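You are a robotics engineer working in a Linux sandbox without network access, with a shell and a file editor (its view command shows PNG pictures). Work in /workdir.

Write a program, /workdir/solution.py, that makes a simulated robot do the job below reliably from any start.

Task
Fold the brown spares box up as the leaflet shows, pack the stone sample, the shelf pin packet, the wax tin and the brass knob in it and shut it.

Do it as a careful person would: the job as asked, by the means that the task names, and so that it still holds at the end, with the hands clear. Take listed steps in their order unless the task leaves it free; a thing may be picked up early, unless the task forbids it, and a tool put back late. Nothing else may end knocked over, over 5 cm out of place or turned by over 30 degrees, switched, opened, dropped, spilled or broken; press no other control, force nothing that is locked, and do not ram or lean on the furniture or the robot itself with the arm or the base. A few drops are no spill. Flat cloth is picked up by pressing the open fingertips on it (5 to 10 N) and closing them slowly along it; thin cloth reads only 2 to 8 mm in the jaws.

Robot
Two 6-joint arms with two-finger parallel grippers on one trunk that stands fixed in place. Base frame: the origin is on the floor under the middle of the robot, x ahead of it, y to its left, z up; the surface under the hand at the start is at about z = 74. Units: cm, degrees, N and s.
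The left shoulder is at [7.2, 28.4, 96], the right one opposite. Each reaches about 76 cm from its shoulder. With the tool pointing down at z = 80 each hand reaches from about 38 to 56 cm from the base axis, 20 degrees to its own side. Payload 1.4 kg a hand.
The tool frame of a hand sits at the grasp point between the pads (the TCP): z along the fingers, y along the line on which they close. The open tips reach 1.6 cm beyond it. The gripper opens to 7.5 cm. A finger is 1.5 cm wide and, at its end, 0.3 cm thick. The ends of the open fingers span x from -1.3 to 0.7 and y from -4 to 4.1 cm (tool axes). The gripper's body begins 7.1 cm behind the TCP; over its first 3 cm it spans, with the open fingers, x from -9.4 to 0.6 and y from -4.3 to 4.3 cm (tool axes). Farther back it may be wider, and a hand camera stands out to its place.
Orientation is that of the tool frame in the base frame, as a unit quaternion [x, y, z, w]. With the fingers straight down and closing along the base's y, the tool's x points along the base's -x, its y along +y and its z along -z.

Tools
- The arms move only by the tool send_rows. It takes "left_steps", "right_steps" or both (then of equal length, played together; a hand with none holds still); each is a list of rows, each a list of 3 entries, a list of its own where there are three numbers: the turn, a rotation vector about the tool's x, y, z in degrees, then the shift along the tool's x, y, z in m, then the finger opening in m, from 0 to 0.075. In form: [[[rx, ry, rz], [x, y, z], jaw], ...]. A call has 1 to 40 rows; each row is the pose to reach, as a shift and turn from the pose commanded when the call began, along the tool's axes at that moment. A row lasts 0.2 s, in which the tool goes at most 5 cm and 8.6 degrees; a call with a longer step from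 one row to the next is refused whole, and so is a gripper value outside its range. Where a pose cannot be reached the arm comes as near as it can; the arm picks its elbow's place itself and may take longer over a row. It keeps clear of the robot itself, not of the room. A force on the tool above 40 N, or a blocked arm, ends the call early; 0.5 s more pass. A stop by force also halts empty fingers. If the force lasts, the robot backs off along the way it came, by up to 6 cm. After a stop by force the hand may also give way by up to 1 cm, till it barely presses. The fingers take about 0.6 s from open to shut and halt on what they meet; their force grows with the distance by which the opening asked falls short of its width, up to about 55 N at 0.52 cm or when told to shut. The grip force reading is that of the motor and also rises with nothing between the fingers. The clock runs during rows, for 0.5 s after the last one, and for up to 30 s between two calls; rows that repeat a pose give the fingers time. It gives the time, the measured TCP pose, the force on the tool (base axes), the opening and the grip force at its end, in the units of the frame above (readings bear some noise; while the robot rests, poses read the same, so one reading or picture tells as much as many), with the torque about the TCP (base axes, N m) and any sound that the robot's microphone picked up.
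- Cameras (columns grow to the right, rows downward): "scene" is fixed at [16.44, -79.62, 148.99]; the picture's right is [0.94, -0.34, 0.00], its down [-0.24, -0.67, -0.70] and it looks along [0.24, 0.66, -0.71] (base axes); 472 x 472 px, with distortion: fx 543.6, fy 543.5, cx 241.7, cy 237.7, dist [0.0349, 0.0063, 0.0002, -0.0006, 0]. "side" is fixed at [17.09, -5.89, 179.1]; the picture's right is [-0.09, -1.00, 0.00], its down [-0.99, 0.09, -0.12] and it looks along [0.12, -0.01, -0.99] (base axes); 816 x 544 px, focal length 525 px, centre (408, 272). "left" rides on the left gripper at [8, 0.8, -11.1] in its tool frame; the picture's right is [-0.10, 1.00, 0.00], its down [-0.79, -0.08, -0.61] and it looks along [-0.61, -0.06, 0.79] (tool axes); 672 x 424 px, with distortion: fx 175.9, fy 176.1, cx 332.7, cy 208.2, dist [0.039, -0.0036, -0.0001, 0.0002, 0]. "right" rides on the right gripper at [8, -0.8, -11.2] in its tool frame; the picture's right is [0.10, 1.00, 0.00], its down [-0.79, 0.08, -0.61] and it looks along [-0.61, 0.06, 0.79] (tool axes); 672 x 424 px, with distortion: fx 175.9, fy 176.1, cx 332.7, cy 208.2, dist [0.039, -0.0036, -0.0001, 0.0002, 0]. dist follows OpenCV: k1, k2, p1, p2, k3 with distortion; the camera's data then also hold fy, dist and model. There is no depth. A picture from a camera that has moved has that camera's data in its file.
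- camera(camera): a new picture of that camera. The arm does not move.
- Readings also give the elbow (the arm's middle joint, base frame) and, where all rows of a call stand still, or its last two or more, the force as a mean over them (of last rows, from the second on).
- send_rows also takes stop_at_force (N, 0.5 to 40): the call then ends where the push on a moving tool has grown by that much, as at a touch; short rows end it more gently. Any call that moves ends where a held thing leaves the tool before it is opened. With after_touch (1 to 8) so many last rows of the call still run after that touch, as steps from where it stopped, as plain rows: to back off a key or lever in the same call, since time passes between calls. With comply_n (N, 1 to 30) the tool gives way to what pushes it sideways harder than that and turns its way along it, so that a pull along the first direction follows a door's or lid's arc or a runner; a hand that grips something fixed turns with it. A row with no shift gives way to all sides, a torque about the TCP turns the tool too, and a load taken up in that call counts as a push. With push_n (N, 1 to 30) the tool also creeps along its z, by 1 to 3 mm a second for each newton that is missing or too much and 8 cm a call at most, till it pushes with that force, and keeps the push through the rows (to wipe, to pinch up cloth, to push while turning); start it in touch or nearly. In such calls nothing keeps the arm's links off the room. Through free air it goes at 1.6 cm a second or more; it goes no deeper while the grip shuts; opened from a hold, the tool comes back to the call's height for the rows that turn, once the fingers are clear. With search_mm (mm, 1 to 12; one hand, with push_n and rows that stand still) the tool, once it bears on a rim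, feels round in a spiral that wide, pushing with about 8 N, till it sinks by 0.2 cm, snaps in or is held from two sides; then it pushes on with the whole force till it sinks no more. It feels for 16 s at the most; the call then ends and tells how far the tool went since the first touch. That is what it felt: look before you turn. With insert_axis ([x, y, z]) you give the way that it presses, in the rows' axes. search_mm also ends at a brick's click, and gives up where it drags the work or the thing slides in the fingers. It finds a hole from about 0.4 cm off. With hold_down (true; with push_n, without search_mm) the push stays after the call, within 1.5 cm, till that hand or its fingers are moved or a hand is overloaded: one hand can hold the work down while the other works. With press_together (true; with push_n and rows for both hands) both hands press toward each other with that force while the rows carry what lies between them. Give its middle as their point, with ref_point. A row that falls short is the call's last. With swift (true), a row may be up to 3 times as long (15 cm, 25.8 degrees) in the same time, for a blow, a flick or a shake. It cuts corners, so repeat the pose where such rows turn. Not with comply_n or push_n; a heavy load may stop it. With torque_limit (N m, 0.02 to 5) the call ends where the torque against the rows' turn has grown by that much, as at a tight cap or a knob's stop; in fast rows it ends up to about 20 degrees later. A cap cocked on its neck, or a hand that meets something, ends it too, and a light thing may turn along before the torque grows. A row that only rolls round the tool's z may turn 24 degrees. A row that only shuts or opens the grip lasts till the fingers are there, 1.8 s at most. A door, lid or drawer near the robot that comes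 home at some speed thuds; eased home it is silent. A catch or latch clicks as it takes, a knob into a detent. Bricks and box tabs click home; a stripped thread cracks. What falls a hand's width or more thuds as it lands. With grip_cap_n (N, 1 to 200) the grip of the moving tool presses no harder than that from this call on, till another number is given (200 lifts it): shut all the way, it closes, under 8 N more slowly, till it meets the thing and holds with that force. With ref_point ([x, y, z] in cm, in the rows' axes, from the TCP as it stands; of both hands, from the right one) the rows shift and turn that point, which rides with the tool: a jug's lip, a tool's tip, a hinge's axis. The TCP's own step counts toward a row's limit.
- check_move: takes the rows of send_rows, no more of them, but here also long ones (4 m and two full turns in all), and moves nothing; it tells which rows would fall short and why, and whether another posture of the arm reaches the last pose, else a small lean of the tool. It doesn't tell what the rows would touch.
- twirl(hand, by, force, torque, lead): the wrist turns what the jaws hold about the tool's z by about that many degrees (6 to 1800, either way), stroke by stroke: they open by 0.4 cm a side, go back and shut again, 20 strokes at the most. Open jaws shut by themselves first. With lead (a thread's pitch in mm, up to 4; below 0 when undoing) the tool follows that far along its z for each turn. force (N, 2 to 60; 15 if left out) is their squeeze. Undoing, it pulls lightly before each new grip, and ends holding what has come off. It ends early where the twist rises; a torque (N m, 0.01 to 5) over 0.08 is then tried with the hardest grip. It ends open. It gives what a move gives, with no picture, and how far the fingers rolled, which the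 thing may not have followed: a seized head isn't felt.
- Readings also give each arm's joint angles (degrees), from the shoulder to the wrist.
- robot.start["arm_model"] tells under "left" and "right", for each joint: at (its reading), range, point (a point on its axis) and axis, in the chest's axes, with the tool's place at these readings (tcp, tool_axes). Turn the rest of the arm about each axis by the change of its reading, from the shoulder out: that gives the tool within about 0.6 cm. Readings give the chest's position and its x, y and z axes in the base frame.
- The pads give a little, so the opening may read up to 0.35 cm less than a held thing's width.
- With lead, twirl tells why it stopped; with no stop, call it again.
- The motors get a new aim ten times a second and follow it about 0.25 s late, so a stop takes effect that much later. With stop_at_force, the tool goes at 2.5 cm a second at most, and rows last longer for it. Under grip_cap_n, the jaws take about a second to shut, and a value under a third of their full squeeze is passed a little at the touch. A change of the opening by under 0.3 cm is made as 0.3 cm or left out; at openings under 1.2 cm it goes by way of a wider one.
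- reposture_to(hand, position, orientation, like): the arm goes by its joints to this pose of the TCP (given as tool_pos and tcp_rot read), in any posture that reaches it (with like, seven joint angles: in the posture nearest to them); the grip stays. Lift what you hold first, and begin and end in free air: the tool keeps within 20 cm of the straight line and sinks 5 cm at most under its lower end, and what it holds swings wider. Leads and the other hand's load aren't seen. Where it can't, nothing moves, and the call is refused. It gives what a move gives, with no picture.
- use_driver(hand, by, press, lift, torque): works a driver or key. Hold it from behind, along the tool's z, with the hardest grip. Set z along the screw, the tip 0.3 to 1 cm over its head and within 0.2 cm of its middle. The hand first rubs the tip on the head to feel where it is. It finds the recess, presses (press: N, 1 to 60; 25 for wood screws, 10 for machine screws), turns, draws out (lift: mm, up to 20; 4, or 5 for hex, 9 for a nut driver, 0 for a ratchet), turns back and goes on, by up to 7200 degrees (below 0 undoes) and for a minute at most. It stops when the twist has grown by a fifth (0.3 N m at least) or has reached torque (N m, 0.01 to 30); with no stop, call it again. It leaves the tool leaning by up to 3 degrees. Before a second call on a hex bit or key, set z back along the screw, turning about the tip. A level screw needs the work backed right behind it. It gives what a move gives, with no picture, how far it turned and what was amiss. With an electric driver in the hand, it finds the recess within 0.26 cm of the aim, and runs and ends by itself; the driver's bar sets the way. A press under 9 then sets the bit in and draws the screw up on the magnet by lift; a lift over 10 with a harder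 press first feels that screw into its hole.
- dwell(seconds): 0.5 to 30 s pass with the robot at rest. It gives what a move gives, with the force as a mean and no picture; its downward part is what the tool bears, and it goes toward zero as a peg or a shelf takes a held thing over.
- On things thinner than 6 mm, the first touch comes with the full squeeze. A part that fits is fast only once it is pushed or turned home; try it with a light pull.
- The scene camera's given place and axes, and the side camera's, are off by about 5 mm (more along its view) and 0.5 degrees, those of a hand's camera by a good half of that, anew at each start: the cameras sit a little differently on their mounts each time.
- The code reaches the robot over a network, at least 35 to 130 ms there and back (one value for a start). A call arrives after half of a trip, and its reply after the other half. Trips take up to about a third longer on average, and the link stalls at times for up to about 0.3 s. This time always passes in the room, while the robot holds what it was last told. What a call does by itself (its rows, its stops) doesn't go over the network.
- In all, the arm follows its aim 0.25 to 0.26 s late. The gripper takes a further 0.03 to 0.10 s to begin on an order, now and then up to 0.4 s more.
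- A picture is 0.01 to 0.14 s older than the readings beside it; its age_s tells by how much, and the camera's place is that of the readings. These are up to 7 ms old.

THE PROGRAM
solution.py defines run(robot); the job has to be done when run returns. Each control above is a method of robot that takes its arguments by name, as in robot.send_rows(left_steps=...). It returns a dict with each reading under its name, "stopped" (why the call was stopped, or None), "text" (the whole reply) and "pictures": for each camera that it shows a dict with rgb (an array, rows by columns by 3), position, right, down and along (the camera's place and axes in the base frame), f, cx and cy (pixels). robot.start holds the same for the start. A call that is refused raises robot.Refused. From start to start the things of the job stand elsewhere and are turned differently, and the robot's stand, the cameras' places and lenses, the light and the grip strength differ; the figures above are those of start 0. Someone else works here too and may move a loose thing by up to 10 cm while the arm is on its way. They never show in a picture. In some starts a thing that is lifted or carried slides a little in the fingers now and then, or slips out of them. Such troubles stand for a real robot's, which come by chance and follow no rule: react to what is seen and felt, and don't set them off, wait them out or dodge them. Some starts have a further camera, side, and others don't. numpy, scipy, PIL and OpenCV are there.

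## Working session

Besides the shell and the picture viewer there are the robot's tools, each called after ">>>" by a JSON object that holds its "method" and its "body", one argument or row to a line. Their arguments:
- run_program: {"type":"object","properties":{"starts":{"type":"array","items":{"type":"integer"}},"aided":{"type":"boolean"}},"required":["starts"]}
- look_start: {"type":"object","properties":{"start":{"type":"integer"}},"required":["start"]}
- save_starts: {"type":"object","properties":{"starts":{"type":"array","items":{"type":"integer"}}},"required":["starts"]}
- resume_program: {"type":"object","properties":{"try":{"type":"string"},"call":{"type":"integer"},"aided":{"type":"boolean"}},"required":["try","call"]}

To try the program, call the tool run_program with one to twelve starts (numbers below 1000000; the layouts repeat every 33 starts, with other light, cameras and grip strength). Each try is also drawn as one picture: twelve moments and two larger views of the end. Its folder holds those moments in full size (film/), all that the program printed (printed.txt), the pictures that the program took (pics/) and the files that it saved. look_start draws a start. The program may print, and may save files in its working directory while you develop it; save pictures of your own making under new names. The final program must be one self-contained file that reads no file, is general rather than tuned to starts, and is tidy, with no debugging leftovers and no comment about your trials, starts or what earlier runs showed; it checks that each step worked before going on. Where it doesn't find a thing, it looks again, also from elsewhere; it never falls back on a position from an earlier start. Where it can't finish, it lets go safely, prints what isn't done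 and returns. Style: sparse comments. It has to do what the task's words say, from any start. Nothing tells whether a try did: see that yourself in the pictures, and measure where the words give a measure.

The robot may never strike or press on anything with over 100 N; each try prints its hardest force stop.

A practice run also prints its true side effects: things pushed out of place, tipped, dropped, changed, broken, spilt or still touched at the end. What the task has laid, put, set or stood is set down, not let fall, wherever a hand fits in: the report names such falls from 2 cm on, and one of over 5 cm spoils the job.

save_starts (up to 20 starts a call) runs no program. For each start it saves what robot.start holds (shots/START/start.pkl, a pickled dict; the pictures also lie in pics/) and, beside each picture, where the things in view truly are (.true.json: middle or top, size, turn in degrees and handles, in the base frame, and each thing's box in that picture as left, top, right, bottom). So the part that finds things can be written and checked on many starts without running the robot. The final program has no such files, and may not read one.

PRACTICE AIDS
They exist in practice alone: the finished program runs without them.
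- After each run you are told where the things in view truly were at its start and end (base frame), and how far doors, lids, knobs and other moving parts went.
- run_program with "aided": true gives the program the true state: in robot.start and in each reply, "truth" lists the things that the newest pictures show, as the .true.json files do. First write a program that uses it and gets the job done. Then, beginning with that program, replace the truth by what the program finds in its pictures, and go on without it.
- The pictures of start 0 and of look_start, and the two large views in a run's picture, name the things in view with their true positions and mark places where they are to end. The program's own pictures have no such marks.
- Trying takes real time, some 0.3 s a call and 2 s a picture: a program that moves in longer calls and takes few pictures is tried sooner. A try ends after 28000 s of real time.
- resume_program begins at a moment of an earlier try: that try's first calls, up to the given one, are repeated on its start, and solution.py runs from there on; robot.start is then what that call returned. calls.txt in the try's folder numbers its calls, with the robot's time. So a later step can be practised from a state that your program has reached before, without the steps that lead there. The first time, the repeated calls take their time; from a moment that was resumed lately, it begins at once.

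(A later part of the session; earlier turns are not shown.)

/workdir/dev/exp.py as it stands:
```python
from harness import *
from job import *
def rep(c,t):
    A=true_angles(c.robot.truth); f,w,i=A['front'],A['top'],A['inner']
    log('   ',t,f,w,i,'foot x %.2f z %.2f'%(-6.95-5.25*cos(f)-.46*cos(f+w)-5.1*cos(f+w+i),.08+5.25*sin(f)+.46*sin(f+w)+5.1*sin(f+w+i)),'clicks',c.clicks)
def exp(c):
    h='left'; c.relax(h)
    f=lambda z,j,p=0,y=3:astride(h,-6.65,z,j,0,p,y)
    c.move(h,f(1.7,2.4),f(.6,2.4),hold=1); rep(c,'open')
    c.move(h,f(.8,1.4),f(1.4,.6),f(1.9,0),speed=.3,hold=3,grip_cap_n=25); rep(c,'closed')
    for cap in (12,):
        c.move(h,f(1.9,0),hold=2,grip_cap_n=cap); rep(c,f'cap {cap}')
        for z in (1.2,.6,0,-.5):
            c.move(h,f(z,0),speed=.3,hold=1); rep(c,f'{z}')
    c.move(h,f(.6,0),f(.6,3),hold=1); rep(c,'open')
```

```bash
cd /workdir; cat src/a_geometry.py src/b_arm.py src/d_cell.py
```

```text
"""Folds the spares box from its flat blank, packs the four things in it and shuts it.

Lengths are in cm, angles in degrees. The box frame lies under the middle of the box's floor,
with X from the front wall to the lid, Y across and Z up.
"""
import re
from collections import namedtuple
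from contextlib import suppress
from functools import lru_cache

import cv2
import numpy as np
from scipy.optimize import least_squares
from scipy.spatial.transform import Rotation

cv2.setNumThreads(1)

HANDS = ('left', 'right')
SIDE = {'left': 1, 'right': -1}
OTHER = {'left': 'right', 'right': 'left'}
TABLE = 74.0


class Trouble(Exception):
    """A step did not go as it should."""


class Unreachable(Trouble):
    """A planned move is out of reach or too near the robot's body."""


# ---------------------------------------------------------------- geometry

inv, norm = np.linalg.inv, np.linalg.norm


def sin(a):
    return np.sin(np.radians(a))


def cos(a):
    return np.cos(np.radians(a))


def wrap(a, period=360):
    return (a + period / 2) % period - period / 2


def turn(v):
    """Rotation matrix of a rotation vector."""
    return cv2.Rodrigues(np.radians(np.asarray(v, float)))[0]


def turn_of(R):
    return np.degrees(Rotation.from_matrix(R).as_rotvec())


def rx(a):
    return turn((a, 0, 0))


def ry(a):
    return turn((0, a, 0))


def rz(a):
    return turn((0, 0, a))


def pose(R=None, p=(0, 0, 0)):
    P = np.eye(4)
    if R is not None:
        P[:3, :3] = R
    P[:3, 3] = p
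    return P


def shift(x=0, y=0, z=0):
    return pose(None, (x, y, z))


def about(R, p):
    return pose(R, p - R @ np.asarray(p, float))


def flat(x, y, yaw):
    return pose(rz(yaw), (x, y, TABLE))


def yaw_of(P):
    return np.degrees(np.arctan2(P[1, 0], P[0, 0]))


def apply(P, points):
    return np.asarray(points, float) @ P[:3, :3].T + P[:3, 3]


def blend(A, B, k):
    return pose(turn(k * turn_of(B[:3, :3] @ A[:3, :3].T)) @ A[:3, :3], A[:3, 3] + k * (B[:3, 3] - A[:3, 3]))


def nudged(P, d):
    return pose(turn(d[3:]) @ P[:3, :3], P[:3, 3] + d[:3])


def difference(A, B):
    return np.r_[B[:3, 3] - A[:3, 3], turn_of(B[:3, :3] @ A[:3, :3].T)]


def apart(A, B):
    return norm(difference(A, B).reshape(2, 3), axis=1)


def squared_up(M):
    u, _, vt = np.linalg.svd(np.asarray(M, float))
    return u @ vt


def sweep(a, b, step):
    return np.linspace(a, b, int(np.ceil(abs(b - a) / step)) + 1)


# ---------------------------------------------------------------- the blank

CARD = 0.16
Panel = namedtuple('Panel', 'parent outline pivot axis')


def mirrored(outline):
    return [(x, -y) for x, y in outline][::-1]


def across(*half):
    return list(half) + mirrored(half)


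def blank_panels():
    panels = {
        'floor': Panel(None, across((6.95, 10.1), (-6.95, 10.1)), (0, 0), (0, 0)),
        'front': Panel('floor', across((-6.95, 10.1), (-12.2, 10.1)), (-6.95, 0), (0, 1)),
        'top': Panel('front', across((-12.2, 9.9), (-12.66, 9.9)), (-12.2, 0), (0, 1)),
        'inner': Panel('top', across((-12.66, 9.9), (-17.76, 9.6)), (-12.66, 0), (0, 1)),
        'back': Panel('floor', across((12.2, 10.1), (6.95, 10.1)), (6.95, 0), (0, -1)),
        'lid': Panel('back', across((25.35, 9.75), (12.2, 9.75)), (12.2, 0), (0, -1)),
        'flap': Panel('lid', across((29.85, 8.1), (25.35, 9.25)), (25.35, 0), (0, -1)),
    }
    side = [(-6.75, 10.1), (6.75, 10.1), (6.75, 15.3), (-6.75, 15.3)]
    front_ear = [(-6.75, 10.4), (-6.75, 15.15), (-10.7, 15.15), (-12.6, 14.2), (-12.6, 10.4)]
    back_ear = [(6.75, 10.4), (12.45, 10.4), (12.45, 14.2), (10.55, 15.15), (6.75, 15.15)]
    wing = [(12.7, 9.75), (24.85, 9.75), (23.2, 14.2), (17.6, 14.2), (15.9, 13.35), (14.4, 12.35), (13.3, 11.25)]
    for hand, g in SIDE.items():
        own = list if g > 0 else mirrored
        panels[hand + ' side'] = Panel('floor', own(side), (0, g * 10.1), (g, 0))
        panels[hand + ' front ear'] = Panel(hand + ' side', own(front_ear), (-6.75, g * 12), (0, 1))
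        panels[hand + ' back ear'] = Panel(hand + ' side', own(back_ear), (6.75, g * 12), (0, -1))
        panels[hand + ' wing'] = Panel('lid', own(wing), (18, g * 9.75), (g, 0))
    return panels


PANELS = blank_panels()
NAMES = list(PANELS)


def frames(angles):
    """Each panel's pose in the box frame; points of the flat blank are its local coordinates."""
    out = {'floor': np.eye(4)}
    for name, p in list(PANELS.items())[1:]:
        a = angles.get(name, 0)
        out[name] = out[p.parent] @ about(turn((a * p.axis[0], a * p.axis[1], 0)), (*p.pivot, CARD / 2))
    return out


def hangs_on(name, hinge):
    return name is not None and (name == hinge or hangs_on(PANELS[name].parent, hinge))


def outline_tables():
    bounds = np.zeros((len(NAMES), 7, 3))
    samples = []
    for k, p in enumerate(PANELS.values()):
        corners = np.array(p.outline, float)
        for i, (a, b) in enumerate(zip(corners, np.roll(corners, -1, 0))):
            d = (b - a) / norm(b - a)
            out = np.array([d[1], -d[0]])
            bounds[k, i] = (*out, -out @ a)
            n = int(round(norm(b - a) / 0.8))
            samples += [(k, *(a + (b - a) * (j + 0.5) / n), *d, *out) for j in range(n)]
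    samples = np.array(samples)
    return bounds, samples[:, 0].astype(int), samples[:, 1:3], samples[:, 3:5], samples[:, 5:7]


BOUNDS, EDGE_PANEL, EDGE_POINT, EDGE_ALONG, EDGE_OUT = outline_tables()
MOVES = {hinge: np.array([hangs_on(n, hinge) for n in NAMES]) for hinge in NAMES}
CORNERS = [np.c_[p.outline, np.full(len(p.outline), CARD / 2)] for p in PANELS.values()]


def placed(box, angles):
    return box @ np.array(list(frames(angles).values()))


def card_distance(panels, points):
    """About how far each point is from the nearest card."""
    local = (np.asarray(points, float) - panels[:, None, :3, 3]) @ panels[:, :3, :3]
    beside = (BOUNDS[..., :2] @ local[..., :2].transpose(0, 2, 1) + BOUNDS[..., 2:]).max(1).clip(0)
    return np.hypot(beside, local[..., 2]).min(0)


def far_extent(box, angles):
    """The largest x that the box reaches."""
    return max(apply(P, corners)[:, 0].max() for P, corners in zip(placed(box, angles), CORNERS))


# ---------------------------------------------------------------- the arms

JOINTS = [0, 1, 3, 4, 5, 6]
TIP = shift(z=1.6)
OPEN = 7.5
DOWN = ry(180)
FRICTION_LAG = np.array([0.07, 0.2, 0.23, 0.7, 0.55, 0.65])
# Balls (x, y, z, radius) round the gripper, in the frame of the fingertips.
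BALLS = np.array([[8.9, 0, -13.8, 2.3], [0, 0, -1, 2.5]]
                 + [[x, y, -6.6, 4.3] for x in (-8.4, -2) for y in (-3.5, 0, 3.5)]
                 + [[-4.4, 0, z, 3.4] for z in range(-12, -22, -3)] + [[x, 0, -14, 1.4] for x in (0, 3, 6)])
BEAM = [(x, y, z) for x in (-15, 15.4) for y in (-45, 45) for z in (79.6, 85.5)]


def lean(hand, roll=0, pitch=0, yaw=0):
    """Fingers down; the wrist leans to its own side (roll) or to the robot (pitch), the body swings in (yaw)."""
    g = SIDE[hand]
    return rx(-g * roll) @ ry(-pitch) @ rz(-g * yaw) @ DOWN


@lru_cache(None)
def gripper_parts(jaw):
    """Corners of the gripper's convex parts, in the frame of the fingertips."""
    parts = []
    for g in (1, -1):
        for span in (((0, -0.6), (4.5, -4.5)), ((4.5, -4.5), (6.2, -9.4), (8, -9.4))):
            parts.append([(x, g * (jaw / 2 + t), -d) for d, wide in span for x in (0.7, wide)
                          for t in (0, 0.3 + 0.26 * d)])
    parts.append([(x, y, z) for x in (-9.4, 0.7) for y in (-4.3, 4.3) for z in (-8, -10.5)])
    parts.append([(-4.4 + 2.9 * cos(a), 2.9 * sin(a), z) for a in range(0, 360, 45) for z in (-10.5, -21)])
    parts.append([(x, y, z) for x, z in ((7, -14), (10, -14), (8.6, -12.4), (8.6, -15.4)) for y in (-2, 2)])
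    return [np.array(p, float) for p in parts]


@lru_cache(None)
def gripper_skin(jaw):
    """Points all over the gripper, in the frame of the fingertips."""
    return np.unique(np.concatenate([(k * part[:, None] + (1 - k) * part).reshape(-1, 3)
                                     for part in gripper_parts(jaw) for k in (0.25, 0.5)]).round(1), axis=0)


class Arm:
    """Kinematics, calibration and row planning of one arm. Poses are those of the fingertips."""

    def __init__(self, hand, start):
        model, chest = start['arm_model'][hand], np.array(start['chest position'])
        self.hand = hand
        self.zero = np.array(model['at'])[JOINTS]
        self.limits = np.array(model['range'], float)[JOINTS]
        self.points = np.array(model['point'])[JOINTS] + chest
        axes = np.array(model['axis'])[JOINTS]
        self.axes = axes / norm(axes, axis=1)[:, None]
        self.tool = pose(squared_up(np.transpose(model['tool_axes'])), model['tcp'] + chest)
        # joint offsets (6), camera shift and turn (6), shoulder shift and yaw (4)
        self.errors = np.zeros(16)
        self.jaw, self.offset = min(start[hand + '_gripper_width'], OPEN), np.zeros(3)
        self.read(start)
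        self.resync()

    def read(self, reply):
        h = self.hand
        self.q = np.array(reply[h + '_joint angles'])[JOINTS]
        self.reading = pose(Rotation.from_quat(reply[h + '_tcp_rot']).as_matrix(), reply[h + '_tool_pos'])
        self.force = np.array(reply[h + '_force'])
        self.width = reply[h + '_gripper_width']

    def resync(self):
        self.sent, self.q_sent, self.aim, self.heading = self.reading, self.q, self.now(), np.zeros(6)

    def chain(self, q):
        A, axes, points = np.eye(4), [], []
        for axis, point, angle in zip(self.axes, self.points, q - self.zero):
            axes.append(A[:3, :3] @ axis)
            points.append(apply(A, point))
            A = A @ about(turn(axis * angle), point)
        return A @ self.tool, np.array(axes), np.array(points)

    def shoulder(self, errors):
        return shift(*errors[12:15]) @ about(rz(errors[15]), self.points[0])

    def true_tool(self, q, reading, errors):
        return self.shoulder(errors) @ self.chain(q + errors[:6])[0] @ inv(self.chain(q)[0]) @ reading

    def true_camera(self, q, reading, camera, errors):
        mount = pose(turn(errors[9:12]), errors[6:9])
        return self.true_tool(q, reading, errors) @ inv(reading) @ camera @ mount

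    def now(self):
        return self.true_tool(self.q, self.reading, self.errors) @ TIP

    def solve(self, P, q):
        """Joint readings that bring the fingertips to P, searched from q."""
        goal, bias = inv(self.shoulder(self.errors)) @ P @ inv(TIP), self.errors[:6]
        for _ in range(30):
            C, axes, points = self.chain(q + bias)
            miss = np.r_[goal[:3, 3] - C[:3, 3], 15 * np.radians(turn_of(goal[:3, :3] @ C[:3, :3].T))]
            if norm(miss) < 0.01:
                break
            J = np.vstack([np.cross(axes, C[:3, 3] - points).T, 15 * axes.T])
            step = np.linalg.solve(J.T @ J + np.eye(6), J.T @ miss)
            step *= min(1, 0.4 / abs(step).max())
            q = np.clip(q + np.degrees(step), self.limits[:, 0] + 1, self.limits[:, 1] - 1)
        if norm(miss) > 0.05:
            raise Unreachable(f'the {self.hand} hand cannot reach {P[:3, 3].round(1)}')
        if self.room(q) < 0.6:
            raise Unreachable(f'the {self.hand} hand would meet the robot at {P[:3, 3].round(1)}')
        return q

    def room(self, q):
        """Clearance of hand and wrist from the beam that carries the arms."""
        C, _, points = self.chain(q)
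        centres = np.r_[apply(C @ TIP, BALLS[:, :3]), points[3:5]]
        d = np.c_[centres[:, 0] - 15.4, np.maximum(79.6 - centres[:, 2], centres[:, 2] - 85.5)]
        return (norm(np.maximum(d, 0), axis=1) + np.minimum(d.max(1), 0) - np.r_[BALLS[:, 3], 5.6, 5.1]).min()

    def command(self, aim, q, jaw):
        """The TCP pose to send for a row, leading each joint by its friction."""
        self.heading = np.clip(self.heading + (q - self.q_sent) / 0.15, -1, 1)
        self.aim, self.q_sent, self.jaw = aim, q, jaw
        self.sent = self.chain(q + FRICTION_LAG * self.heading)[0]
        return self.sent

    def miss(self):
        return self.aim[:3, 3] - self.now()[:3, 3]

    def trim(self, gain=1.0, limit=2.0):
        offset = self.offset + gain * self.miss()
        self.offset = offset * min(1, limit / max(norm(offset), 1e-6))

    def silhouette(self):
        """Convex point sets that cover gripper and arm."""
        P, points = self.now(), self.chain(self.q)[2]
        cube = np.array([(x, y, z) for x in (-1, 1) for y in (-1, 1) for z in (-1, 1)])
        links = [np.r_[a + 4 * cube, b + 4 * cube] for a, b in zip(points[:4], points[1:5])]
        return [apply(P, part) for part in gripper_parts(round(self.width, 1))], links


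# ---------------------------------------------------------------- moving and looking

WORLD = np.eye(4)
Shot = namedtuple('Shot', 'camera view nominal q reading')
Sighting = namedtuple('Sighting', 'shot placing camera weight')
ARM_SPREAD = [1, 1, 1, 4, 4, 4] + [0.25] * 3 + [0.3] * 3 + [0.4, 0.4, 1, 0.5]


def at(R, p, jaw=None):
    return pose(R, p), jaw


class Cell:
    """The two arms and the cameras, with what is known of the box."""

    def __init__(self, robot):
        self.robot = robot
        self.arms = {hand: Arm(hand, robot.start) for hand in HANDS}
        self.scene_errors, self.whites = np.zeros(6), {}
        self.sightings, self.placings = [], []
        self.box, self.angles, self.clicks = WORLD, {}, 0
        self.things, self.table, self.limit = {}, None, None

    def note(self, reply):
        for arm in self.arms.values():
            arm.read(reply)
        self.clicks += sum(line.count('click') for line in reply['text'].splitlines() if line.startswith('heard'))
        return reply

    def wait(self, seconds):
        self.note(self.robot.dwell(seconds=seconds))

    def jump(self, hand, P):
        """Goes through free air to a pose in the base frame, which also sets the commanded pose anew."""
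        arm = self.arms[hand]
        q = arm.solve(P, arm.q)
        tool = arm.chain(q)[0]
        self.note(self.robot.reposture_to(hand=hand, position=tool[:3, 3].tolist(),
                                          orientation=Rotation.from_matrix(tool[:3, :3]).as_quat().tolist()))
        arm.sent, arm.q_sent, arm.aim, arm.heading, arm.offset = tool, q, P, np.zeros(6), np.zeros(3)

    def plan(self, ways, speed, spin, jaw_speed):
        """Rows that take the hands, in step, along straight lines through their (pose, jaw) waypoints."""
        rows = [{hand: (self.arms[hand].aim, self.arms[hand].q_sent, self.arms[hand].jaw) for hand in ways}]
        for i in range(max(map(len, ways.values()))):
            legs, n = {}, 1
            for hand, way in ways.items():
                (A, _, jaw), (B, to_jaw) = rows[-1][hand], way[min(i, len(way) - 1)]
                to_jaw = jaw if to_jaw is None else to_jaw
                legs[hand] = A, B, jaw, to_jaw
                n = max(n, *apart(A, B) / (speed, spin), abs(to_jaw - jaw) / jaw_speed)
            for k in sweep(0, 1, 1.001 / n)[1:]:
                row = {}
                for hand, (A, B, jaw, to_jaw) in legs.items():
                    arm, P = self.arms[hand], blend(A, B, k)
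                    row[hand] = P, arm.solve(shift(*arm.offset) @ P, rows[-1][hand][1]), jaw + (to_jaw - jaw) * k
                rows.append(row)
        return rows[1:]

    def move_both(self, ways, frame=None, speed=3, spin=6, jaw_speed=2, hold=0, **options):
        """Moves the hands through waypoints, which are in the box frame unless another is given."""
        frame = self.box if frame is None else frame
        rows = self.plan({hand: [(frame @ P, jaw) for P, jaw in way] for hand, way in ways.items()},
                         speed, spin, jaw_speed)
        rows += rows[-1:] * hold
        while rows:
            steps = {hand + '_steps': self.steps(hand, rows[:40]) for hand in ways}
            reply = self.note(self.robot.send_rows(**steps, **options))
            stopped = reply['stopped'] or ('out of reach' if 'out of reach' in reply['text'] else None)
            if not stopped:
                rows = rows[40:]
                continue
            for hand in ways:
                self.arms[hand].resync()
            reached = re.search(r'row (\d+)', stopped)
            if 'left the tool' not in stopped or not reached:
                raise (Trouble if reply['stopped'] else Unreachable)(f'a move was stopped: {stopped}')
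            rest = rows[max(int(reached[1]) - 1, 0):] or rows[-1:]
            rows = self.plan({hand: [row[hand][::2] for row in rest] for hand in ways}, speed, spin, OPEN)

    def reaches(self, ways, frame=WORLD):
        try:
            self.plan({hand: [(frame @ P, jaw) for P, jaw in way] for hand, way in ways.items()}, 4, 10, OPEN)
        except Unreachable:
            return False
        return True

    def move(self, hand, *way, **how):
        self.move_both({hand: way}, **how)

    def steps(self, hand, rows):
        arm = self.arms[hand]
        origin = inv(arm.sent)
        poses = [origin @ arm.command(*row[hand]) for row in rows]
        return [[turn_of(D[:3, :3]).tolist(), (D[:3, 3] / 100).tolist(), float(np.clip(row[hand][2], 0, OPEN)) / 100]
                for D, row in zip(poses, rows)]

    def settle(self, hand, gain=1.0, limit=2.0):
        """Moves on by what the hand is short of its aim."""
        arm = self.arms[hand]
        arm.trim(gain, limit)
        self.move(hand, (arm.aim, None), frame=WORLD, hold=1)

    def relax(self, *hands):
        for hand in hands:
            self.arms[hand].offset = np.zeros(3)

    def aim(self, hand):
        return inv(self.box) @ self.arms[hand].aim

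    def tip(self, hand):
        return (inv(self.box) @ self.arms[hand].now())[:3, 3]

    def camera_of(self, shot, errors=None):
        if shot.camera == 'scene':
            return nudged(shot.nominal, self.scene_errors if errors is None else errors)
        arm = self.arms[shot.camera]
        return arm.true_camera(shot.q, shot.reading, shot.nominal, arm.errors if errors is None else errors)

    def shoot(self, camera):
        picture = self.robot.camera(camera=camera)['pictures'][camera]
        hidden = [BEAM]
        for hand, arm in self.arms.items():
            gripper, links = arm.silhouette()
            hidden += gripper if hand == camera else gripper + links
        arm = self.arms.get(camera)
        shot = Shot(camera, None, camera_pose(picture), arm and arm.q, arm and arm.reading)
        view = View(picture, self.camera_of(shot), hidden, self.whites.get(camera))
        self.whites[camera] = view.white
        return shot._replace(view=view)

    def views(self, cameras=('scene', *HANDS)):
        return [self.shoot(camera).view for camera in cameras]

    def calibrate(self, shots):
        """Takes shots of the flat blank where it now lies, and fits the errors of arms and cameras to all so far."""
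        earlier = self.sightings
        self.placings.append([*self.box[:2, 3], yaw_of(self.box)])
        for rough in (True, False):
            self.sightings = list(earlier)
            for shot in shots:
                shot.view.camera = self.camera_of(shot)
                good, due = align(shot.view, self.box, rough)
                if good > max(25, 0.55 * due):
                    spread = 2 * shot.view.spread + np.diag(np.repeat([0.08, 0.2], 3) ** 2)
                    self.sightings.append(Sighting(shot._replace(view=None), len(self.placings) - 1,
                                                   inv(self.box) @ shot.view.camera, inv(np.linalg.cholesky(spread))))
            self.fit_errors()
        for shot in shots:
            shot.view.camera = self.camera_of(shot)
        seen = [s.shot.camera for s in self.sightings[len(earlier):]]
        if min(seen.count(hand) for hand in HANDS) < 2:
            raise Trouble('the flat box is not seen well enough')

    def fit_errors(self):
        def split(x):
            return dict(zip((*HANDS, 'scene'), np.split(x[:38], (16, 32)))), x[38:].reshape(-1, 3)

        def misses(x):
            errors, placings = split(x)
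            seen = [s.weight @ difference(flat(*placings[s.placing]) @ s.camera,
                                          self.camera_of(s.shot, errors[s.shot.camera])) for s in self.sightings]
            seen = [miss / (1 + miss @ miss / 30) ** 0.25 for miss in seen]
            return np.concatenate([*seen, x[:38] / (ARM_SPREAD * 2 + [0.6] * 6), (x[38:] - start[38:]) / 10])

        start = np.concatenate([arm.errors for arm in self.arms.values()] + [self.scene_errors, *self.placings])
        errors, placings = split(least_squares(misses, start, ftol=1e-3, max_nfev=15).x)
        for hand, arm in self.arms.items():
            arm.errors = errors[hand]
            arm.aim = arm.true_tool(arm.q_sent, arm.chain(arm.q_sent)[0], arm.errors) @ TIP
        self.scene_errors, self.placings = errors['scene'], list(placings)
        self.box = flat(*placings[-1])


def ready(cell):
    """Both hands beside the box, looking at it."""
    cell.relax(*HANDS)
    cell.move_both({hand: [at(lean(hand, 10, 0, 90), (34, g * 21, TABLE + 13), OPEN)] for hand, g in SIDE.items()},
                   WORLD, hold=1)


def room_at(cell, P, jaw=OPEN):
    return card_distance(placed(cell.box, cell.angles), apply(P, gripper_skin(round(jaw)))).min()


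def way_round(cell, hand, P, jaw):
    """Waypoints in the base frame that take the gripper to P, clear of the card."""
    arm, found = cell.arms[hand], []
    wide = max(jaw, arm.jaw)
    enough = min(2, room_at(cell, arm.aim, wide) - 0.2, room_at(cell, P, wide) - 0.2)
    for aside, up in (0, 0), (0, 5), (6, 3), (8, 9), (13, 0), (14, 8):
        D = shift(0, SIDE[hand] * aside, up)
        for way in [P], [D @ arm.aim, P], [D @ P, P], [D @ arm.aim, D @ P, P]:
            if len(way) > 1 if aside or up else len(way) == 1:
                try:
                    rows = cell.plan({hand: [(Q, jaw) for Q in way]}, 3, 10, OPEN)
                except Unreachable:
                    continue
                found.append((min(room_at(cell, row[hand][0], wide) for row in rows), [(Q, jaw) for Q in way]))
                if found[-1][0] > enough:
                    return found[-1][1]
    return max(found, key=lambda f: f[0])[1] if found else [(P, jaw)]


def travel(cell, goals, frame=None, **how):
    """Takes each hand round the box to its (pose, jaw)."""
    frame = cell.box if frame is None else frame
    cell.move_both({hand: way_round(cell, hand, frame @ P, jaw) for hand, (P, jaw) in goals.items()}, WORLD, **how)


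def tour(cell, stops, frame=None, hands=HANDS):
    """Shots from mirrored stops (lean angles, place)."""
    shots = []
    for angles, (x, y, z) in stops:
        goals = {hand: at(lean(hand, *angles), (x, SIDE[hand] * y, z), OPEN) for hand in hands}
        with suppress(Unreachable):
            travel(cell, goals, frame, hold=1)
        shots += [cell.shoot(hand) for hand in hands]
    return shots


def locate(cell, views, spans, *guesses):
    """Fits the box to the views, from the angles so far or from guesses; looks wider if it has been moved."""
    cameras = [view.camera for view in views]

    def fit(box, angles):
        for view, camera in zip(views, cameras):
            view.camera = camera
        box, angles, support = fit_box(views, box, angles, spans)
        good, due = sum(support.values())
        return 2 * good - due, good / (due + 20), box, angles, support

    fits = []
    for angles in *guesses, cell.angles:
        if not fits or fits[-1][1] < 0.88:
            fits.append(fit(cell.box, angles))
    if max(f[1] for f in fits) < 0.65:
        around = [cell.box @ pose(rz(yaw), (x, y, 0)) for x in range(-12, 13, 3) for y in range(-12, 13, 3)
                  for yaw in range(-36, 37, 12)]
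        for angles in *guesses, cell.angles:
            fits.append(fit(max(around, key=lambda P: area_score(views, placed(P, angles))), angles))
    _, share, box, angles, support = max(fits, key=lambda f: f[0])
    if share < 0.45:
        raise Trouble('the box is not seen well enough')
    cell.box, cell.angles = flat(*box[:2, 3], yaw_of(box)), angles
    return support
```

```bash
cd /workdir; ./L.sh 055 . 175 | head -70; cat L.sh; cat dev/harness.py
```

```text
== 055_start27
427 SEEN look_at_lid:1657 38.8,-0.1,-0.7 err -0.9,-0.8,-0.7 sup 456/581 back:39[40](30/35) lid:27[26](23/26) flap:63[64](47/49) LW:95[93](48/52) RW:97[95](32/37)
428 push_lid_shut:1750 L 18.7,16.0,13.6 e-0.2,0.0,-0.2 w1.18 F[-3  0 -1] R -8.2,-18.0,12.0 e-0.2,-0.0,-0.0 w0.00 F[1 1 1] | 39.7,0.7,0 RFE:90 LFE:90 RS:90 LS:90 inner:91 top:8
429 push_lid_shut:1751 L 18.8,5.5,13.8 e-0.0,-0.0,0.1 w0.00 F[-6  1  0] | 39.7,0.7,0 
430 push_lid_shut:1752 L 0.5,4.9,9.1 e0.1,-0.1,-0.1 w0.00 F[4 0 0] | 39.7,0.7,0 LBE:90 back:90 lid:65
433 SEEN push_lid_shut:1754 38.8,-0.1,-0.8 err -0.9,-0.8,-0.8 sup 85/109 back:91[90](1/1) lid:64[65](8/8) flap:74[64](11/15)
434 push_lid_shut:1756 L 0.7,5.0,9.1 e0.1,-0.0,0.1 w0.00 F[-3  1  1] | 39.7,0.7,0 
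435 push_lid_shut:1757 L 0.5,5.0,8.8 e-0.1,0.0,-0.3 w0.00 F[2 0 1] | 39.7,0.7,0 
436 push_lid_shut:1758 R -9.7,-1.0,10.3 e-0.1,0.0,-0.0 w1.89 F[-1 -3  1] | 39.7,0.7,0 
437 push_lid_shut:1760 R -7.0,-0.9,9.2 e0.0,0.1,0.0 w0.00 F[-3 -1  2] | 39.7,0.7,0 flap:68 lid:68
438 push_lid_shut:1760 R -6.1,-0.9,8.6 e-0.3,0.1,-0.0 w0.00 F[-4 -2  2] | 39.7,0.7,0 flap:73 lid:78
439 push_lid_shut:1760 R -5.3,-0.9,8.6 e-0.1,0.1,0.1 w0.00 F[-3 -1  3] | 40.4,1.0,4 flap:71
440 push_lid_shut:1762 L -0.1,5.0,7.4 e-0.1,0.0,-0.2 w0.00 F[-1  1  2] R -6.1,-1.1,6.2 e-0.3,-0.1,-0.2 w0.00 F[ 0 -1  3] | 40.7,1.0,4 flap:66 lid:84
441 push_lid_shut:1763 L -0.2,5.0,7.2 e-0.0,0.0,-0.1 w0.00 F[0 0 2] | 40.7,1.0,4 
442 push_lid_shut:1765 R -6.7,-14.0,12.1 e0.3,0.0,0.1 w0.00 F[ 0  1 -2] | 40.7,1.0,4 back:87
443 push_lid_shut:1766 L -0.2,4.4,5.8 e0.2,-0.6,0.6 w0.00 F[0 0 8] | 40.7,1.0,4 back:90 flap:3 lid:89
444 wait 4 | 40.7,1.0,4 
445 push_lid_shut:1769 L -0.2,4.8,15.3 e0.2,-0.2,-0.1 w0.00 F[ 1  0 -2] | 40.7,1.0,4 flap:22 lid:55
446 wait 3 | 40.7,1.0,4 
456 SEEN fold_till:1474 39.8,0.3,3.2 err -0.9,-0.6,-0.8 sup 457/577 back:82[90](19/20) lid:55[55](31/34) flap:26[26](50/50)
457 push_lid_shut:1750 L 0.3,16.0,12.6 e-0.0,0.0,0.0 w2.39 F[-3  1  0] R -8.1,-18.0,12.0 e-0.1,-0.0,0.0 w0.59 F[0 0 0] | 40.7,1.0,4 RBE:89 flap:26
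458 push_lid_shut:1751 L 0.3,5.7,12.4 e-0.1,0.2,-0.2 w0.00 F[-4  2  0] | 41.3,-2.2,7 
459 push_lid_shut:1752 L 0.3,5.1,8.9 e-0.0,0.1,-0.2 w0.00 F[ 4 -1 -1] | 41.3,-2.2,7 back:86 lid:72
462 SEEN push_lid_shut:1754 40.3,-3.0,6.1 err -1.1,-0.7,-0.9 sup 81/109 back:89[86](0/0) lid:69[72](6/6) flap:69[26](10/16)
463 push_lid_shut:1756 L 0.5,4.8,9.1 e0.1,-0.2,0.0 w0.00 F[-2  2  2] | 41.3,-2.2,7 
464 push_lid_shut:1757 L 0.4,5.1,8.9 e-0.1,0.1,-0.2 w0.00 F[ 4 -1 -1] | 41.3,-2.2,7 
465 push_lid_shut:1758 R -10.0,-1.0,10.1 e-0.4,0.0,-0.2 w1.89 F[-2 -2  0] | 41.3,-2.2,7 
466 push_lid_shut:1760 R -6.8,-1.0,9.3 e0.2,0.0,0.1 w0.00 F[-2 -1  2] | 42.1,-2.2,11 flap:34 lid:75
467 push_lid_shut:1760 R -5.8,-1.0,8.7 e0.0,0.0,0.1 w0.00 F[-2  0  2] | 42.1,-2.2,11 lid:79
468 push_lid_shut:1760 R -5.0,-0.8,8.7 e0.2,0.2,0.2 w0.00 F[-2  0  1] | 42.1,-2.2,11 
469 push_lid_shut:1762 L -0.3,5.2,7.5 e-0.1,0.2,-0.2 w0.00 F[0 0 2] R -6.2,-1.2,6.0 e-0.4,-0.2,-0.4 w0.00 F[-1 -2  2] | 42.1,-2.2,11 lid:89
470 push_lid_shut:1763 L -0.4,5.3,7.1 e-0.1,0.3,-0.2 w0.00 F[-1  0  1] | 42.1,-2.2,11 
471 push_lid_shut:1765 R -6.1,-14.2,12.2 e0.9,-0.2,0.2 w0.00 F[-2  1  1] | 42.1,-2.2,11 lid:84
472 push_lid_shut:1766 L -0.3,4.4,5.9 e0.3,-0.6,0.7 w0.00 F[0 1 7] | 42.1,-2.2,11 back:88 flap:-0 lid:91
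473 wait 4 | 42.1,-2.2,11 
474 push_lid_shut:1769 L -0.3,4.8,15.4 e0.3,-0.2,0.0 w0.00 F[ 0  0 -1] | 42.1,-2.2,11 flap:17 lid:57
475 wait 3 | 42.1,-2.2,11 
485 SEEN fold_till:1474 41.2,-2.9,9.5 err -1.0,-0.7,-0.5 sup 471/598 back:84[88](15/16) lid:57[58](51/61) flap:17[17](60/60)
486 take_front:1634 R -6.6,-10.6,9.5 e0.1,-0.0,0.1 w5.05 F[-2  0  1] | 42.0,-2.1,10 
487 take_front:1634 R -6.4,-6.0,2.9 e0.2,0.0,0.1 w0.00 F[-1 -1  1] | 43.5,4.3,14 flap:24
488 withdraw:1794 L -1.8,14.7,17.9 e-0.2,0.2,0.0 w7.50 F[-1  1 -1] | 43.5,4.3,14 
489 withdraw:1794 R -6.6,-6.1,2.8 e-0.1,-0.1,-0.1 w2.51 F[-3 -1  1] | 43.5,4.3,14 
490 withdraw:1803 L -3.4,31.2,18.1 e-0.3,0.3,0.1 w7.50 F[-3  0 -1] | 43.5,4.3,14 
492 withdraw:1803 R -12.1,-22.4,18.0 e-0.1,0.0,-0.0 w2.51 F[-2  0 -1] | 43.5,4.3,14 
496 SEEN fold_till:1473 42.6,3.5,12.3 err -1.1,-0.6,-1.7 sup 69/78 back:85[88](1/1) lid:55[58](12/13) flap:112[24](4/4)
506 SEEN fold_till:1474 42.8,3.5,12.7 err -0.9,-0.6,-1.3 sup 464/594 back:84[88](16/16) lid:57[58](53/64) flap:23[24](64/66)
507 take_front:1634 R -6.6,-10.6,9.4 e0.1,-0.0,0.0 w4.99 F[-4  0  0] | 43.5,4.3,14 
508 take_front:1634 R -6.4,-5.8,2.8 e0.2,0.2,0.0 w0.03 F[-1 -1  1] | 44.8,10.9,15 
509 withdraw:1794 L 0.0,14.4,18.0 e0.0,0.0,0.0 w7.50 F[0 0 0] | 44.8,10.9,15 
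510 withdraw:1794 R -6.6,-6.0,2.7 e-0.1,-0.2,-0.1 w2.54 F[-4 -2  1] | 44.8,10.9,15 
511 withdraw:1803 L -4.4,25.1,18.1 e-0.0,-0.0,0.1 w7.50 F[-3  0  0] | 44.8,10.9,15 
513 withdraw:1803 R -16.3,-27.6,18.2 e-0.0,0.0,0.2 w2.54 F[-1  0 -2] | 44.8,10.9,15 back:83
517 SEEN fold_till:1473 44.1,10.2,14.0 err -0.9,-0.5,-1.0 sup 84/105 back:85[83](1/1) lid:56[58](18/19) flap:74[25](11/14)
527 SEEN fold_till:1474 44.1,10.1,14.1 err -0.9,-0.6,-0.9 sup 459/599 back:84[83](16/17) lid:57[58](57/66) flap:25[25](59/60)
528 take_front:1634 R -6.7,-10.6,9.4 e-0.0,0.0,0.1 w4.90 F[-1 -1  1] | 44.8,10.9,15 
529 take_front:1634 R -6.2,-5.8,2.8 e0.5,0.2,0.0 w0.00 F[1 0 0] | 46.6,17.6,15 flap:27
530 withdraw:1794 L -1.5,10.5,18.0 e0.1,-0.1,0.0 w7.50 F[ 1 -1  0] | 46.6,17.6,15 
531 withdraw:1794 R -6.4,-6.0,2.7 e-0.0,-0.1,-0.0 w2.45 F[-1 -1 -1] | 46.6,17.6,15 
532 withdraw:1803 L -6.5,19.1,18.1 e0.1,-0.0,0.1 w7.50 F[-2  1  0] | 46.6,17.6,15 
534 withdraw:1803 R -20.4,-33.3,18.1 e-0.5,0.0,0.1 w2.45 F[1 0 0] | 46.6,17.6,15 
538 SEEN fold_till:1473 45.9,16.8,14.2 err -0.9,-0.6,-0.8 sup 116/159 back:84[83](2/2) lid:57[58](19/20) flap:25[27](17/18)
548 SEEN fold_till:1474 46.0,16.8,14.2 err -0.8,-0.6,-0.8 sup 528/671 back:83[83](17/17) lid:58[58](74/83) flap:26[27](69/69)
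fold_till:1477 <- shut:1776 <- carry_out:1811 Trouble('the lid does not stay folded')
STATE fail call 548 t 977 | 46.6,17.6,15 RFE:90 LFE:90 RS:92 LS:90 inner:90 top:90 front:90 LBE:89 RBE:90 back:83 LW:92 flap:27 lid:58 RW:95
END t 977 real 300 calls 551
#!/bin/sh
# L.sh run [pattern]: logs of a run
for d in /workdir/runs/$1*; do echo "== $(basename $d)"; grep -E "${2:-.}" $d/log.txt | cut -c1-${3:-200}; done
# dev harness: logs against the truth, saves shots and states, resumes
import sys,pickle,glob,time,traceback,inspect,numpy as np,os
sys.path.insert(0,'/workdir/dev')
import job
from tools import *
from scipy.spatial import cKDTree
LOG=None; PROXY=[]
def log(*a):
    print(*a,file=LOG,flush=True)
class Proxy:
    def __init__(s,r): s.r=r; s.n=0; s.truth={}; s.shown={}; s.t=0; s.start=r.start; s.Refused=r.Refused; s.take(r.start,False); s.pic=None
    def take(s,r,say=True):
        for t in r.get('truth') or []: s.truth[t['name'].replace('brown spares box ','')]=t
        s.t=r.get('t',s.t)
        if say:
            for l in r.get('text','').split('\n'):
                if 'out of reach' in l or l and not l.startswith(('left','right','chest','t:','taken','stopped: N','picture')): log('   >>',l[:230])
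        if r.get('pictures'): s.pic=r['pictures']
        return r
    def __getattr__(s,k):
        f=getattr(s.r,k)
        def g(*a,**kw): s.n+=1; return s.take(f(*a,**kw))
        return g
def where():
    for f in inspect.stack(0)[2:]:
        if f.filename.endswith(('job.py','exp.py')) and f.function not in ('move','carry','settle','reaches','move_both','go','views','shoot','<listcomp>','<dictcomp>','<lambda>','locate','tour','look','measure','travel','press','take_card','let_go','shut_on_card'): return f'{f.function}:{f.lineno}'
    return '?'
def true_str(c,every=False):
    T=c.robot.truth
    if 'brown spares box' not in T: return ''
    t=T['brown spares box']; A=true_angles(T); old=c.robot.shown
    ch=[n for n in A if (abs(A[n])>2 if every else abs(A[n]-old.get(n,0))>=2)]
    c.robot.shown={**old,**{n:A[n] for n in ch}}
    return f"| {t['centre'][0]},{t['centre'][1]},{wrap(t['yaw']+90):.0f}"+(f" t{t['tilt']}" if t['tilt'] else '')+' '+fmt(A,ch)
def v1(v): return ','.join(f'{x:.1f}' for x in v)
def pts(P,jaw):
    import arm as old
    return apply(P,old.grip_pts(round(jaw*2)/2)[0])
def patch():
    C=job.Cell; mb=C.move_both; sh=C.shoot; pl=C.plan; wt=C.wait
    def plan(c,ways,*a):
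        rows=pl(c,ways,*a); gap=99; low=99
        if a[1]==10: return rows
        for r in rows[::2]+rows[-1:]:
            P={h:(r[h][0],r[h][2]) if h in r else (c.arms[h].aim,c.arms[h].jaw) for h in HANDS}
            W={h:pts(*P[h]) for h in HANDS}; gap=min(gap,cKDTree(W['left']).query(W['right'])[0].min()); low=min(low,*[W[h][:,2].min()-74 for h in r])
        if gap<2.5: log('   NEAR',where(),round(gap,1))
        if low<-1.3: log('   TABLE',where(),round(low,1))
        return rows
    def move_both(c,ways,*a,**k):
        try: mb(c,ways,*a,**k)
        finally:
            R=c.box[:3,:3].T
            if not any(f.function=='tour' for f in inspect.stack(0)[:3]):
                log(f'{c.robot.n} {where()}',*[f"{h[0].upper()} {v1(c.tip(h))} e{v1(-R@c.arms[h].miss())} w{c.arms[h].width:.2f} F{(R@c.arms[h].force).round().astype(int)}" for h in ways],true_str(c))
    def wait(c,s): wt(c,s); log(f'{c.robot.n} wait {s}',true_str(c))
    def shoot(c,cam):
        s=sh(c,cam); R=c.robot; s.view.n=R.n
        pickle.dump(dict(p=R.pic[cam],cam=cam,shot=s._replace(view=None),camera=s.view.camera,white=s.view.white,arms=c.arms,box=c.box,angles=c.angles,truth=dict(R.truth),where=where()),open(f'p{R.n:03d}.pkl','wb'))
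        return s
    C.plan=plan; C.move_both=move_both; C.shoot=shoot; C.wait=wait
    lo=job.locate
    def locate(c,*a,**k):
        r=lo(c,*a,**k); compare(c,where(),list(a[1]),r); return r
    job.locate=locate
    ft=job.find_thing
    def find_thing(v,n,*a):
        r=ft(v,n,*a); t=PROXY[0].truth.get(n) if PROXY else None
        log('   THING',n.split()[-1],None if r is None else f'{v1(r[:2,3])},{yaw_of(r):.0f}',*([] if t is None or r is None else ['err',v1(r[:2,3]-t['centre'][:2]),0 if THINGS[n].round else round(wrap(yaw_of(r)-t['yaw']-90,180))]))
        return r
    job.find_thing=find_thing
def compare(c,tag,names=(),sup=None):
    T=c.robot.truth; s=f'{c.robot.n} SEEN {tag} {v1(c.box[:2,3])},{yaw_of(c.box):.1f}'
    A={}
    if 'brown spares box' in T:
        D=inv(true_box(T))@c.box; A=true_angles(T); s+=f' err {v1(D[:2,3])},{yaw_of(D):.1f}'
    if isinstance(sup,dict): g=sum(sup.values()); s+=f' sup {g[0]:.0f}/{g[1]:.0f}'
    log(s,*[f"{short(n)}:{c.angles[n]:.0f}[{A.get(n,np.nan):.0f}]"+(f"({sup[n][0]:.0f}/{sup[n][1]:.0f})" if isinstance(sup,dict) else '') for n in names])
def save(c,name):
    pickle.dump(dict({k:v for k,v in c.__dict__.items() if k not in('robot','shots')},_n=c.robot.n,_truth=c.robot.truth),open(name+'.st','wb'))
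    log(f'STATE {name} call {c.robot.n} t {c.robot.t:.0f}',true_str(c,True))
def load(R,run,name):
    if isinstance(run,int): run=f'{run:03d}'
    k=os.path.basename(os.getcwd()).split('_')[1]
    fs=glob.glob(f'/workdir/runs/{run}_{k}/{name}.st') or glob.glob(f'/workdir/runs/{run}*/{name}.st')
    d=pickle.load(open(fs[0],'rb')); c=job.Cell.__new__(job.Cell); R.n=d.pop('_n'); R.truth={**d.pop('_truth'),**R.truth}; c.__dict__.update(d); c.robot=R
    return c
def run(robot,first=None,last=None,resume=None,exp=None):
    global LOG
    LOG=open('log.txt','w'); patch(); R=Proxy(robot); PROXY.append(R); t0=time.time()
    c=load(R,*resume) if resume else job.Cell(R)
    names=[s[0] for s in job.STEPS]
    i0=names.index(first) if first else (names.index(resume[1])+1 if resume and resume[1] in names else 0); i1=names.index(last)+1 if last else len(names)
    try:
        for s in job.STEPS[i0:i1] if last or not exp else []:
            (job.carry_out(c,s) if hasattr(job,'carry_out') else s[1](c)); compare(c,s[0]); save(c,s[0])
        if exp: exp(c); save(c,'exp')
    except Exception as e:
        log(' <- '.join(f'{f.name}:{f.lineno}' for f in traceback.extract_tb(e.__traceback__)[:0:-1]),repr(e)); print('FAILED',repr(e)[:150]); save(c,'fail')
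        try: c.views()
        except Exception: pass
    log(f'END t {R.t:.0f} real {time.time()-t0:.0f} calls {R.n}')
```

View /workdir/runs/055_start27/film.png

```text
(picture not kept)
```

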